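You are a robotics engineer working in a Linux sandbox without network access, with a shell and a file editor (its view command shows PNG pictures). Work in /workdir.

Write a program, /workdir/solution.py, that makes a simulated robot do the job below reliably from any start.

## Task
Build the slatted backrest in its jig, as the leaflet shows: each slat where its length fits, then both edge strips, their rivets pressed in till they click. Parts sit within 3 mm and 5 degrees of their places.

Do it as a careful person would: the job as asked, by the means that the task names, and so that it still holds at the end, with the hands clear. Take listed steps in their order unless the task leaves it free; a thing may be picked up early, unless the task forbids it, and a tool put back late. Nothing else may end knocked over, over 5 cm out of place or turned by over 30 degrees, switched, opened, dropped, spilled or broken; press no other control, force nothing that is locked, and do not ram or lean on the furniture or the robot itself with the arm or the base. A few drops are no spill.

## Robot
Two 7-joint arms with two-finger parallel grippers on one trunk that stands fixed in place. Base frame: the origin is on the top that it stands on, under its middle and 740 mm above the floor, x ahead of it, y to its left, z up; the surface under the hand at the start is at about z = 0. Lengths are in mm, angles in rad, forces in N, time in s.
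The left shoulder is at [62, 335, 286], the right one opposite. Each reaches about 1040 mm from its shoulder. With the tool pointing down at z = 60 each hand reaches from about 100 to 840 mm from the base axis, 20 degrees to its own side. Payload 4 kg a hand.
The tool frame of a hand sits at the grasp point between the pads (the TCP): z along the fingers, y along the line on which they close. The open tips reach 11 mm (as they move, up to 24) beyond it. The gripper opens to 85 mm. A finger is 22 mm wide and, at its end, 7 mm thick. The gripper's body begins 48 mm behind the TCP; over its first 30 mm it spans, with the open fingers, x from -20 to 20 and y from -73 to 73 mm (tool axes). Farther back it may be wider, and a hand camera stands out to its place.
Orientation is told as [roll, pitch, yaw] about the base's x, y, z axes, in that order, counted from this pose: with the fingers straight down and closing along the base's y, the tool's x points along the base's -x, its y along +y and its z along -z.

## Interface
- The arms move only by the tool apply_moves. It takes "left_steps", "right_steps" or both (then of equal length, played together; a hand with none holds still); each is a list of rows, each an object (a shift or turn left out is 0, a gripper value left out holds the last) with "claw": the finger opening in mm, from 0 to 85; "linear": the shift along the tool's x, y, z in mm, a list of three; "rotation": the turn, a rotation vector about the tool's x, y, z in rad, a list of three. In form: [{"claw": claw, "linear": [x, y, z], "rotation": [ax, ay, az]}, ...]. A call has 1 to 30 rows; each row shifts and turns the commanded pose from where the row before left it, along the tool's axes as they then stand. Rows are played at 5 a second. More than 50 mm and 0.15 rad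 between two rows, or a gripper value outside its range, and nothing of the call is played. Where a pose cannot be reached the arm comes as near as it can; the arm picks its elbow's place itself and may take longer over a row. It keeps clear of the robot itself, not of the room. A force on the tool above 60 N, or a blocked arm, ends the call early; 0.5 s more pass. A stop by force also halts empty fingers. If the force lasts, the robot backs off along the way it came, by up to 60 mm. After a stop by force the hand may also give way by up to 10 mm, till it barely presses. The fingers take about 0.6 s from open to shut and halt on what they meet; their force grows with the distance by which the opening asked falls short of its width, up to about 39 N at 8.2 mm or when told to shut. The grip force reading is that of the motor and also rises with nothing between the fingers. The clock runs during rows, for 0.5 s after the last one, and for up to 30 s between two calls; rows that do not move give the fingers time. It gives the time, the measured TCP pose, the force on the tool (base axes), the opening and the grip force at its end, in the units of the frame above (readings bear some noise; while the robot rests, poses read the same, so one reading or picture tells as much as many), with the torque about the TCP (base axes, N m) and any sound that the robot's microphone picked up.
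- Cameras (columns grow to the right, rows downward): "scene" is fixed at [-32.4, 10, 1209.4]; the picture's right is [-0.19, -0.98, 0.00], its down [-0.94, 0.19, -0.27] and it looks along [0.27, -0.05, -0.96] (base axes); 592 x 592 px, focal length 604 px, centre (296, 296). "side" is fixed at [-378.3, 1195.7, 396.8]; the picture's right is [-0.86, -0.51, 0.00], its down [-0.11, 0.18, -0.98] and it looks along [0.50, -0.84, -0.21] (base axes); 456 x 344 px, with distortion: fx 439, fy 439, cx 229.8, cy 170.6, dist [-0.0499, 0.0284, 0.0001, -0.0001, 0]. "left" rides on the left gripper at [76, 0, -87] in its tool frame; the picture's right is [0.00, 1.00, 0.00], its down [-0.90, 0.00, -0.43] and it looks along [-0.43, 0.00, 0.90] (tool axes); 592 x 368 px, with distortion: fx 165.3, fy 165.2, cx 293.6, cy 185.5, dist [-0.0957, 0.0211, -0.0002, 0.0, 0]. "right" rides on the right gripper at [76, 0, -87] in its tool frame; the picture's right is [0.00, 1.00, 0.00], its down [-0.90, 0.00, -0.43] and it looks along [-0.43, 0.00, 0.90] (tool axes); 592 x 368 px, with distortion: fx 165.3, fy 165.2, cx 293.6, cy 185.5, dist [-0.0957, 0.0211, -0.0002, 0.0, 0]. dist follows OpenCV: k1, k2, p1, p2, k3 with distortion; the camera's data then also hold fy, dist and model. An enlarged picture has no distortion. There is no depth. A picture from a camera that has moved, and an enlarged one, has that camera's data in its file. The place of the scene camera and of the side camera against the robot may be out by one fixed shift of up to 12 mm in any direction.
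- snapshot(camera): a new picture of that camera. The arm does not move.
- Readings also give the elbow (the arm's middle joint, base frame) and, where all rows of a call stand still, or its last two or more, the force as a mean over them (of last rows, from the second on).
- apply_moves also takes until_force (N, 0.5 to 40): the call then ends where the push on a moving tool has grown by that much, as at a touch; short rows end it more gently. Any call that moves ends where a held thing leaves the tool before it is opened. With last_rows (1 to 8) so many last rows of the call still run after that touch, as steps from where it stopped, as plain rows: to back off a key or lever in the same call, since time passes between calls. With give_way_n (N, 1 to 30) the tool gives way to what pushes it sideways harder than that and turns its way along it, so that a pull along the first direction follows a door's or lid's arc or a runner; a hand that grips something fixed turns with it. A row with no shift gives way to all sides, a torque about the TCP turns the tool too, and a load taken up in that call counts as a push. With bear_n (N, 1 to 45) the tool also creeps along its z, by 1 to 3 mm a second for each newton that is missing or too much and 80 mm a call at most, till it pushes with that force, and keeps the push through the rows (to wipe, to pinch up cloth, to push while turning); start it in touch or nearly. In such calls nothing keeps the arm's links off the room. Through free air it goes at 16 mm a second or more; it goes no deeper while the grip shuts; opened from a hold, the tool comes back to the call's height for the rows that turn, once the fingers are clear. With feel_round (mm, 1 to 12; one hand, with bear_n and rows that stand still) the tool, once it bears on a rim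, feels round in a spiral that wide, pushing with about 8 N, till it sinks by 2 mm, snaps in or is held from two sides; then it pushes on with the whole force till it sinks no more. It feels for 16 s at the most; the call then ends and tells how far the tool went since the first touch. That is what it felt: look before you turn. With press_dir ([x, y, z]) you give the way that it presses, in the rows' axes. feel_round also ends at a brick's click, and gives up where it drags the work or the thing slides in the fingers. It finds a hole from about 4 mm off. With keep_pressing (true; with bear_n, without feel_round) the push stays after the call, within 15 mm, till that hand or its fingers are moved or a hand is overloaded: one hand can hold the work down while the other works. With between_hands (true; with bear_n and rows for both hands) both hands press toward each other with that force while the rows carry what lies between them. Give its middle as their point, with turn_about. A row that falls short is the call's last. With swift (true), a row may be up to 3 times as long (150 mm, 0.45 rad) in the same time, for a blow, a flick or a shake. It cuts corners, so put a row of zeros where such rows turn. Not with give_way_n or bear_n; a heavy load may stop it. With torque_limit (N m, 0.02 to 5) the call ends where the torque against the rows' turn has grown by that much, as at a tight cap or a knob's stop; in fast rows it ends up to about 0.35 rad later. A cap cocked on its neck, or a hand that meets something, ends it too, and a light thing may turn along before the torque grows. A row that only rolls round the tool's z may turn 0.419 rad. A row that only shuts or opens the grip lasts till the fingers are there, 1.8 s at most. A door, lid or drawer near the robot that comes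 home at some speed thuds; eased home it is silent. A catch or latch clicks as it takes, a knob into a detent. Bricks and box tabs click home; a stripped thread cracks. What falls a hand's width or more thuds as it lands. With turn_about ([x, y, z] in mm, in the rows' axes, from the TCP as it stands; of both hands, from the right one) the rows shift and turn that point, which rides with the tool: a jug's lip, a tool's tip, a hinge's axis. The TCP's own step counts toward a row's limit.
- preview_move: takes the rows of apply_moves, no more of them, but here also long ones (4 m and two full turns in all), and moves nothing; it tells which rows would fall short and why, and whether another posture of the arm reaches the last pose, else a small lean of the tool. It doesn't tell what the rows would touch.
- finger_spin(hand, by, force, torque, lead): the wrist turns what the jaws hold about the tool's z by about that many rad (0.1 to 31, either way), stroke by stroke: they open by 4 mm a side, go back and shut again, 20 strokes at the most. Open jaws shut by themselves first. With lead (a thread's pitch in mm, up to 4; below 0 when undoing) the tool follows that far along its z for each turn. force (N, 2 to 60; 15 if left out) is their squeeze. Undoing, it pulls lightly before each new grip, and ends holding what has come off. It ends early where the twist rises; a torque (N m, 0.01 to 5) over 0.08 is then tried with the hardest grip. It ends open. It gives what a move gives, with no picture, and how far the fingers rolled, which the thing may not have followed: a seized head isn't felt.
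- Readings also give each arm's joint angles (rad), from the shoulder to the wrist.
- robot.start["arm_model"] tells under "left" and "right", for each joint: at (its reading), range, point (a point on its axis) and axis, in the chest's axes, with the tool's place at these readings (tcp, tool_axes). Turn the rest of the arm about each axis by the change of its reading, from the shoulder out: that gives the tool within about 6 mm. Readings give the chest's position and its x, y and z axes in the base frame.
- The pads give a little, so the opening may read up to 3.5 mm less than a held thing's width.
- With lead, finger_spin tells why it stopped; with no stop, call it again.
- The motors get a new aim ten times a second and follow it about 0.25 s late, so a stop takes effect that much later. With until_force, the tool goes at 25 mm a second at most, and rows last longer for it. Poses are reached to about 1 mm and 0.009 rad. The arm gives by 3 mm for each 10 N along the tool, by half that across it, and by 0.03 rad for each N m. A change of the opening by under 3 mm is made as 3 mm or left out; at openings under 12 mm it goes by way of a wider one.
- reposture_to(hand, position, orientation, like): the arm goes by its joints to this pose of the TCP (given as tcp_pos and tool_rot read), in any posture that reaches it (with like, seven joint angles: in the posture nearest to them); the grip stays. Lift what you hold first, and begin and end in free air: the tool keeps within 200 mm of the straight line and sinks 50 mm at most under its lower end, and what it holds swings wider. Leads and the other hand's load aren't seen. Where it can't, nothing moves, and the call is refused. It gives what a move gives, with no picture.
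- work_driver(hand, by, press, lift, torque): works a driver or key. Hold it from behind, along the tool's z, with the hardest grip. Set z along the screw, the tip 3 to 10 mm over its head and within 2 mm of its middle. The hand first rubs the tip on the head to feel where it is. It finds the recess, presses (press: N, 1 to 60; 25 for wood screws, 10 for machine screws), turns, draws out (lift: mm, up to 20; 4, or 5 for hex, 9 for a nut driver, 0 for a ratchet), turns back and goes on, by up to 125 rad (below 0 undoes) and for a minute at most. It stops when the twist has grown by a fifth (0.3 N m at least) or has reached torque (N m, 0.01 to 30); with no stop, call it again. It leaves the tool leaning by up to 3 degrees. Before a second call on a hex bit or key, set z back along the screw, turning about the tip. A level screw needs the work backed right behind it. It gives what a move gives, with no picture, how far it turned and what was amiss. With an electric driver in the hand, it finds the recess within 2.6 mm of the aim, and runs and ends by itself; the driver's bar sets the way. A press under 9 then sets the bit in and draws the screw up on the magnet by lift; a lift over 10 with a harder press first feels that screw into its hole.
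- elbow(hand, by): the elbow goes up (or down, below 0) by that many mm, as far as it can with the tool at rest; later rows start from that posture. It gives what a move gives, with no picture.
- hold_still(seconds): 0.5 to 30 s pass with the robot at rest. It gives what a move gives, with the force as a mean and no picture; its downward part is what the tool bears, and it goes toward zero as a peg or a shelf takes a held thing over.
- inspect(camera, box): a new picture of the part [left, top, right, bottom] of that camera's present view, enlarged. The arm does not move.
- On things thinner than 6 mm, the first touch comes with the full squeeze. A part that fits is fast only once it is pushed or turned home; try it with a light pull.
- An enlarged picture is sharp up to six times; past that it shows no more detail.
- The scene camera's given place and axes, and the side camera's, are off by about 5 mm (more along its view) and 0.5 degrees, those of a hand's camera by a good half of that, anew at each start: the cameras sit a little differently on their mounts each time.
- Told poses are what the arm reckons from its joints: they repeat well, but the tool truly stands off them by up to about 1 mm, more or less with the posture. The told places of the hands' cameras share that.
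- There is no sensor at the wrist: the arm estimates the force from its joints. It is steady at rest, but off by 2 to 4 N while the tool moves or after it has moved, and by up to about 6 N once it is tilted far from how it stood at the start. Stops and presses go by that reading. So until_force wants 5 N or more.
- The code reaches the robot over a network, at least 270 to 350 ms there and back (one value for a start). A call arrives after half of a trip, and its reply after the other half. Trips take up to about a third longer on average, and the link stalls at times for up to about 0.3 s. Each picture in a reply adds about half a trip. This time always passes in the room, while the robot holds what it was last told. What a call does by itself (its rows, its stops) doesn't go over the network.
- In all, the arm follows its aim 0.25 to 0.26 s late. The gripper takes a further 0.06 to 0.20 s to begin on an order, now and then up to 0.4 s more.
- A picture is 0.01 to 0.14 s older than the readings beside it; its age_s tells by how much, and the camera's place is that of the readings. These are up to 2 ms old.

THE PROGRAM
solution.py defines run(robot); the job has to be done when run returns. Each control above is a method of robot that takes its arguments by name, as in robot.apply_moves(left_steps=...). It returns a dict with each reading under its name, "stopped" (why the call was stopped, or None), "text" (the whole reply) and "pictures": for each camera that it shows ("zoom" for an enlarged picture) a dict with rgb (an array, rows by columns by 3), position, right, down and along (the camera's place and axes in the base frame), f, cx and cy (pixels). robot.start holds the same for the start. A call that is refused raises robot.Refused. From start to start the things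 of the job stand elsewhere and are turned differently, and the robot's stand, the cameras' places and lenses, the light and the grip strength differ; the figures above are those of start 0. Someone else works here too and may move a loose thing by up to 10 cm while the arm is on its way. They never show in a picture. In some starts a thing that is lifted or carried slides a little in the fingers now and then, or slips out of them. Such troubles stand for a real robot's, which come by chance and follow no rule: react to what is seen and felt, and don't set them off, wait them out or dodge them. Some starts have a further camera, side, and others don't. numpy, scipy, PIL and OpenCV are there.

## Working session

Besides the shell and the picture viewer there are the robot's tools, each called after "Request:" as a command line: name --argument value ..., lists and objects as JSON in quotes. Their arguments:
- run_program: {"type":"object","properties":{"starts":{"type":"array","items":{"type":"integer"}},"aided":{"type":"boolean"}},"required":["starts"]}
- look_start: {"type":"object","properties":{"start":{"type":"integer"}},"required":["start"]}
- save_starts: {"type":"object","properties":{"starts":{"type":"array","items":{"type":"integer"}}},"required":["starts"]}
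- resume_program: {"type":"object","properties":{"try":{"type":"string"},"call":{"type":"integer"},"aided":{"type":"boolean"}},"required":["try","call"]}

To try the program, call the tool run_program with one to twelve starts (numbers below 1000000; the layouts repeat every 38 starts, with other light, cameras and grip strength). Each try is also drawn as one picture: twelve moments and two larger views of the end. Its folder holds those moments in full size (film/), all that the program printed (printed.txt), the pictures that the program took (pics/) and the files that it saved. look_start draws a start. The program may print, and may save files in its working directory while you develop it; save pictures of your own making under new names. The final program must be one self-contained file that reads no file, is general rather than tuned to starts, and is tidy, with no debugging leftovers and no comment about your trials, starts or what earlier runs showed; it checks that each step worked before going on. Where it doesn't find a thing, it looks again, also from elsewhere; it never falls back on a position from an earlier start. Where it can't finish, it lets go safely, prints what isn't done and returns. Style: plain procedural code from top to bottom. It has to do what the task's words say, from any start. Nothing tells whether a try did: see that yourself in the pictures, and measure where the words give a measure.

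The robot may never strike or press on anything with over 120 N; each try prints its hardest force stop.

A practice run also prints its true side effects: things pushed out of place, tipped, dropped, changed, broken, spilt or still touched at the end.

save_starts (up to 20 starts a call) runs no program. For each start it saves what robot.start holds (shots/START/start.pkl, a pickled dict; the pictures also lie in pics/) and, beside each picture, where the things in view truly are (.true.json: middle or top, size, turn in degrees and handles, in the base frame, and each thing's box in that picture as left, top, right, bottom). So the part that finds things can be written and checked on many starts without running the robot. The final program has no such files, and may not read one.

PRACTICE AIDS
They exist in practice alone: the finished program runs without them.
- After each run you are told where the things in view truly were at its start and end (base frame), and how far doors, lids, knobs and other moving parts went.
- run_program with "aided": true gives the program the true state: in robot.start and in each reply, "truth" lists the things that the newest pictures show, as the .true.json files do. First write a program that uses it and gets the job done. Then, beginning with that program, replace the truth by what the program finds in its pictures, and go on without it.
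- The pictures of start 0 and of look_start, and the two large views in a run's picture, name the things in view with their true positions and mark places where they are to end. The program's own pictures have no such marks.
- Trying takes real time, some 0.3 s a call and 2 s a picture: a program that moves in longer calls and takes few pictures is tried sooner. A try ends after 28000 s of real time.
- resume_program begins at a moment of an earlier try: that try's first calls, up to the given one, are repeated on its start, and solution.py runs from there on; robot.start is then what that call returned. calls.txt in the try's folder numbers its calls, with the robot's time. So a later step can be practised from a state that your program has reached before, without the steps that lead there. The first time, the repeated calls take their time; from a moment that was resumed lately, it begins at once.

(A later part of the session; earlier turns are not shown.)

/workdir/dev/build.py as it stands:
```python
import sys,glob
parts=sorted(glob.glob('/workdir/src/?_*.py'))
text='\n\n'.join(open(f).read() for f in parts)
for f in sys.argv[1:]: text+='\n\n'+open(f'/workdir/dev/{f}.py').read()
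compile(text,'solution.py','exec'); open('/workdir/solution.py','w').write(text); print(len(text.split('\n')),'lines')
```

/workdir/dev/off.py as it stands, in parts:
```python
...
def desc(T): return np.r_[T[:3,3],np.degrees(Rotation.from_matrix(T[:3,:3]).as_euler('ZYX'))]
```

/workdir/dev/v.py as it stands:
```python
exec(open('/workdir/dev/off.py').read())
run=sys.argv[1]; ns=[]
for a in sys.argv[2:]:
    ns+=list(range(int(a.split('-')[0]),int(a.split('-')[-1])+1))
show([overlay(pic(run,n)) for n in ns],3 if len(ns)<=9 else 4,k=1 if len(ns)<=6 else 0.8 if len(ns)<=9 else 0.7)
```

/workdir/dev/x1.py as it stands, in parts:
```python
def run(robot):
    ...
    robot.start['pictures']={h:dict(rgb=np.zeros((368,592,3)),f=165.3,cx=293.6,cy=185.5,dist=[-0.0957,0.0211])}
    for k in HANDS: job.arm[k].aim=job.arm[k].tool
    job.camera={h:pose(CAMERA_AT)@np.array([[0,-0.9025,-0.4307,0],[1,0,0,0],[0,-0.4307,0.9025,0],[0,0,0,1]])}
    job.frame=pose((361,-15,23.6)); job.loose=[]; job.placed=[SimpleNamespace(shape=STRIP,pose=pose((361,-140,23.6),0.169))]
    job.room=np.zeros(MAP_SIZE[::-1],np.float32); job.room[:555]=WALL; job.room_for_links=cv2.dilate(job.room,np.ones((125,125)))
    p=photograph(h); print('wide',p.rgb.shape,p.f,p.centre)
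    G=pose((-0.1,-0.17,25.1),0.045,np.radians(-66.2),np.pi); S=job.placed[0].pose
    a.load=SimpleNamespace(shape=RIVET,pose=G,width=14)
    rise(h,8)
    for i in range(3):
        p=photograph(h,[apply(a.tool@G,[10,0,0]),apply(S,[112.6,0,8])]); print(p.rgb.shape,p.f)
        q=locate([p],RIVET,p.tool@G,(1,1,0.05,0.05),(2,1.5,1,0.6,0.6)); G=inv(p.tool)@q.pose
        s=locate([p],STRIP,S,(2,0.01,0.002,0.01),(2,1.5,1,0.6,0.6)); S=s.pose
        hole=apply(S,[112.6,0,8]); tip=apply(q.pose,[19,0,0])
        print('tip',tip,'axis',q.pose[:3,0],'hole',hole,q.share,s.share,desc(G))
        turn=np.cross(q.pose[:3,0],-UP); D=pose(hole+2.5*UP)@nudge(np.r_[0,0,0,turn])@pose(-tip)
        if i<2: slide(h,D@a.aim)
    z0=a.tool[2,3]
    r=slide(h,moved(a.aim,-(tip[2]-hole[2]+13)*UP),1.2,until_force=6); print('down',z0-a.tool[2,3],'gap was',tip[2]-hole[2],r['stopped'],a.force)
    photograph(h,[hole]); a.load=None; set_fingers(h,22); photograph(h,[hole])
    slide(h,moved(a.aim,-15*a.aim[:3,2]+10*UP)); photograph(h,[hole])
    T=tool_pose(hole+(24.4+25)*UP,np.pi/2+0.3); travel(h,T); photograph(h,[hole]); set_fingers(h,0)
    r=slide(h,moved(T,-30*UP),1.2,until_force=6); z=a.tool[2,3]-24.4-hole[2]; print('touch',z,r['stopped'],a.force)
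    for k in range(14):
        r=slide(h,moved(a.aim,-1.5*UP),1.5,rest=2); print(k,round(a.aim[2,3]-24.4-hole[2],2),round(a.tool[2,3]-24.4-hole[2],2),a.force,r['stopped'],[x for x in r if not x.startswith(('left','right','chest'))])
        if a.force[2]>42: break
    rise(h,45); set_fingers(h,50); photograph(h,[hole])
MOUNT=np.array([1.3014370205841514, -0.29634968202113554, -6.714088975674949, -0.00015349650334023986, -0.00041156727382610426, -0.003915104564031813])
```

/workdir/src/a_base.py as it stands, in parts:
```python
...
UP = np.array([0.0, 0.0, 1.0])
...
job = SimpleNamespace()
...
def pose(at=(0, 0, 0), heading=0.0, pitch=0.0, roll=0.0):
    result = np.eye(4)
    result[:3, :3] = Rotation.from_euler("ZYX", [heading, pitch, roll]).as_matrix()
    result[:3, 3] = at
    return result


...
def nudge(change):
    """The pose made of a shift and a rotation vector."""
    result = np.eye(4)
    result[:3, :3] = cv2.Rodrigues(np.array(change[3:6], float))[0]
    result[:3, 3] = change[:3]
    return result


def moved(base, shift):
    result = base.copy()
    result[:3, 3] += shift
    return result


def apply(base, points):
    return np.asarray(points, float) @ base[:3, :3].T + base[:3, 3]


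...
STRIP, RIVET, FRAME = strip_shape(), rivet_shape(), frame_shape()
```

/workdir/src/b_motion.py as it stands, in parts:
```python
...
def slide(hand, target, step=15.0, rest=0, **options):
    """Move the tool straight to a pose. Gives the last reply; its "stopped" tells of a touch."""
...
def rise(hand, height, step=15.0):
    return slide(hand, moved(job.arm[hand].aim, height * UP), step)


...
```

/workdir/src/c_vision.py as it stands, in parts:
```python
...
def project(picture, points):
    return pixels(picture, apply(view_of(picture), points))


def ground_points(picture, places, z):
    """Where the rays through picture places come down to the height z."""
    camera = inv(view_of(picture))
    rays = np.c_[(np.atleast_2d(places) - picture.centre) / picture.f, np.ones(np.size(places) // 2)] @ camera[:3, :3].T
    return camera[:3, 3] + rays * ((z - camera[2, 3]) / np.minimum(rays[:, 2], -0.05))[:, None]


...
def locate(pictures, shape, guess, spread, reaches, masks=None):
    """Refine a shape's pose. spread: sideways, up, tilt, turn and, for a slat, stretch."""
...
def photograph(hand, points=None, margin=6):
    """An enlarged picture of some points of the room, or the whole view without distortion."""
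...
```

View /workdir/view/a.png

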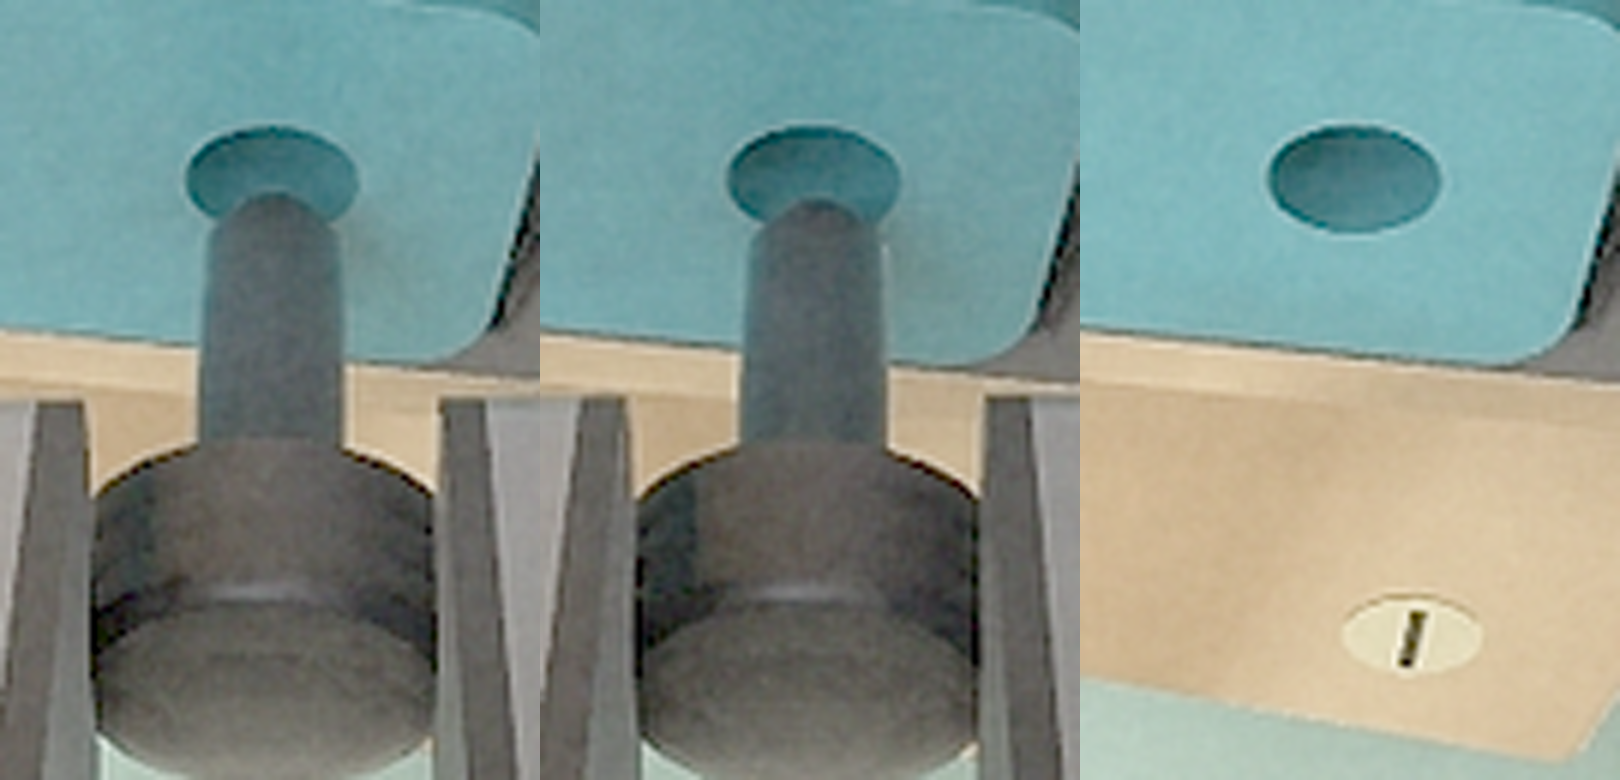

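```bash
cd /workdir && python - <<'E'
s=open('dev/x1.py').read()
a=s.index("    rise(h,8)"); b=s.index("    photograph(h,[hole]); a.load=None")
s=s[:a]+'''    rise(h,8)
    def look():
        nonlocal G,S
        p=photograph(h,[apply(a.tool@G,[10,0,0]),apply(S,[112.6,0,8])])
        q=locate([p],RIVET,p.tool@G,(1,1,0.05,0.05),(2,1.5,1,0.6,0.6)); G=inv(p.tool)@q.pose
        s=locate([p],STRIP,S,(2,0.01,0.002,0.01),(2,1.5,1,0.6,0.6)); S=s.pose
        hole=apply(S,[112.6,0,8]); tip=apply(q.pose,[19,0,0])
        print('tip',tip,'axis',q.pose[:3,0],'hole',hole,q.share,s.share,desc(G))
        return p,q,hole,tip
    for i in range(2):
        p,q,hole,tip=look()
        turn=np.cross(q.pose[:3,0],-UP); D=pose(hole+4*UP-8*S[:3,0])@nudge(np.r_[0,0,0,turn])@pose(-tip)
        slide(h,D@a.aim)
    r=slide(h,moved(a.aim,-9*UP),1.2,until_force=6); print(r['stopped'],a.force,a.aim[:3,3],a.tool[:3,3])
    p,q,hole,tip=look(); tip=ground_points(p,project(p,tip),hole[2])[0]; print('true tip',tip)
    t0=a.tool[:3,3].copy(); rise(h,2); slide(h,moved(a.aim,hole-tip)); print('moved',a.tool[:3,3]-t0,'wanted',hole-tip)
    look()
    r=slide(h,moved(a.aim,-14*UP),1.2,until_force=6); print('inside',t0[2]-a.tool[2,3],r['stopped'],a.force)
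'''+s[b:]
s=s.replace("r=slide(h,moved(T,-30*UP)","r=slide(h,moved(T,-25*UP)").replace("if a.force[2]>42: break","if a.force[2]>47: break").replace("range(14)","range(22)").replace(",[x for x in r if not x.startswith(('left','right','chest'))])",",job.now)")
open('dev/x1.py','w').write(s)
E
python dev/build.py hooks x1
```

```text
804 lines
```

Request:
resume_program --try "013_start14" --call 53 --aided true

```text
start 14: the program ran to its end; ended at 148 s after 42 calls; force stops 0; side effects: none; picture: runs/016_start14/film.png
truly, at the start (base frame, mm): back slat middle [246.0, 205.0, 14.0], turned 12.0 degrees; back slat middle [461.0, 271.0, 14.0], turned 0.0 degrees; back slat middle [356.0, 310.0, 14.0], turned 0.0 degrees; back slat middle [369.0, 353.0, 14.0], turned 3.0 degrees; back slat middle [362.0, -290.0, 14.0], turned 0.0 degrees; back slat middle [340.0, -341.0, 14.0], turned -6.0 degrees; back slat middle [356.0, -390.0, 14.0], turned 0.0 degrees; edge strip middle [244.0, 408.0, 4.0], turned -94.0 degrees; edge strip middle [336.0, -434.0, 4.0], turned -91.0 degrees; push rivet middle [401.0, -204.0, 10.0], turned -126.0 degrees; push rivet middle [203.0, -159.0, 10.0], turned -165.0 degrees; push rivet middle [397.0, -489.0, 8.0], turned 43.0 degrees; push rivet middle [128.0, -72.0, 8.0], turned -142.0 degrees; backrest frame middle [361.0, -15.0, 19.0], turned -90.0 degrees; leaflet middle [642.0, -50.0, 133.0], turned -85.0 degrees; arm pad middle [326.0, 520.0, 14.0], turned -90.0 degrees
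truly, at the end (base frame, mm): back slat middle [246.0, 205.0, 14.0], turned 12.0 degrees; back slat middle [461.0, 271.0, 14.0], turned 0.0 degrees; back slat middle [356.0, 310.0, 14.0], turned 0.0 degrees; back slat middle [369.0, 353.0, 14.0], turned 3.0 degrees; back slat middle [362.0, -290.0, 14.0], turned 0.0 degrees; back slat middle [340.0, -341.0, 14.0], turned -6.0 degrees; back slat middle [356.0, -390.0, 14.0], turned 0.0 degrees; edge strip middle [244.0, 408.0, 4.0], turned -94.0 degrees; edge strip middle [362.0, -140.0, 28.0], turned -80.0 degrees; push rivet middle [401.0, -204.0, 10.0], turned -126.0 degrees; push rivet middle [203.0, -159.0, 10.0], turned -165.0 degrees; push rivet middle [473.0, -121.0, 28.0], turned 116.0 degrees; push rivet middle [128.0, -72.0, 8.0], turned -142.0 degrees; backrest frame middle [361.0, -15.0, 19.0], turned -90.0 degrees; leaflet middle [642.0, -50.0, 133.0], turned -85.0 degrees; arm pad middle [326.0, 520.0, 14.0], turned -90.0 degrees
wide (373, 592, 3) 151.3 [293.8 187.5]
tip [ 472.72 -124.72   39.59] axis [ 0.1  -0.26 -0.96] hole [ 472.23 -120.14   31.43] 0.8888888888888888 0.9770114942528736 [   0.54   -1.44   24.93    2.51  -65.94 -179.8 ]
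tip [ 464.73 -121.1    37.09] axis [ 0.   -0.01 -1.  ] hole [ 472.39 -120.65   31.37] 1.0 0.978021978021978 [ -0.    -0.4   24.03   2.91 -66.32 179.89]
stopped in row 5 (right hand): the force on the tool changed by as much as was asked; the commanded pose now lies on the row's line, as far along as the tool got [-0.3  1.9 -1.2] [ 462.18 -113.06   73.7 ] [ 462.5 -112.6   73.7]
tip [ 464.73 -122.04   32.73] axis [ 0. -0. -1.] hole [ 472.46 -120.45   31.24] 1.0 0.9770114942528736 [  0.15  -0.36  23.97   2.86 -66.37 179.92]
true tip [ 465.26 -123.88   31.24]
moved [7.4 3.4 1.9] wanted [ 7.2   3.43 -0.  ]
tip [ 471.87 -119.1    34.37] axis [ 0.   -0.01 -1.  ] hole [ 472.48 -120.89   31.13] 0.9841269841269841 0.9438202247191011 [  -0.     -0.73   24.31    2.67  -66.89 -179.86]
inside 12.300000000000004 None [1.1 1.5 0. ]
touch 9.962147303803842 stopped in row 15 (right hand): the force on the tool changed by as much as was asked; the commanded pose now lies on the row's line, as far along as the tool got [ 1.2 -0.8  1.6]
0 8.46 9.76 [ 0.4 -1.1  5.1] None 121.5
1 6.96 9.76 [-0.1 -1.4  7.4] None 122.9
2 5.46 9.66 [-0.8 -1.6  9.3] None 124.3
3 3.96 9.56 [-1.8 -2.4 13.3] None 125.8
4 2.46 9.46 [-2.5 -2.5 15.3] None 127.2
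5 0.96 9.36 [-2.9 -3.  17.4] None 128.6
6 -0.54 8.36 [-3.9 -3.8 19.3] None 130.0
7 -2.04 8.26 [-4.3 -4.1 21.2] None 131.4
8 -3.54 8.26 [-5.4 -4.5 25.2] None 132.8
9 -5.04 8.16 [-6.1 -5.1 27.2] None 134.3
10 -6.54 8.16 [-7.1 -5.6 31.3] None 135.7
11 -8.04 8.16 [-7.7 -6.  33.2] None 137.1
12 -9.54 8.06 [-8.8 -6.5 37.5] None 138.5
13 -11.04 8.06 [-9.4 -6.9 39.5] None 139.9
14 -12.54 8.06 [-10.5  -7.5  43.5] None 141.4
15 -14.04 8.06 [-11.1  -7.7  45.7] None 142.8
16 -15.54 7.96 [-12.3  -8.4  49.5] None 144.2
```

```bash
cd /workdir && python dev/v.py 016 4-9; cat runs/016_start14/log.txt | cut -c1-200 | head
```

```text
   reply 100.9 ["stopped in row 5 (right hand): the force on the tool changed by as much as was asked; the commanded pose now lies on the row's line, as far along as the tool got"]
   reply 120.1 ["stopped in row 15 (right hand): the force on the tool changed by as much as was asked; the commanded pose now lies on the row's line, as far along as the tool got"]
   reply 130.0 ['heard: snap']
```

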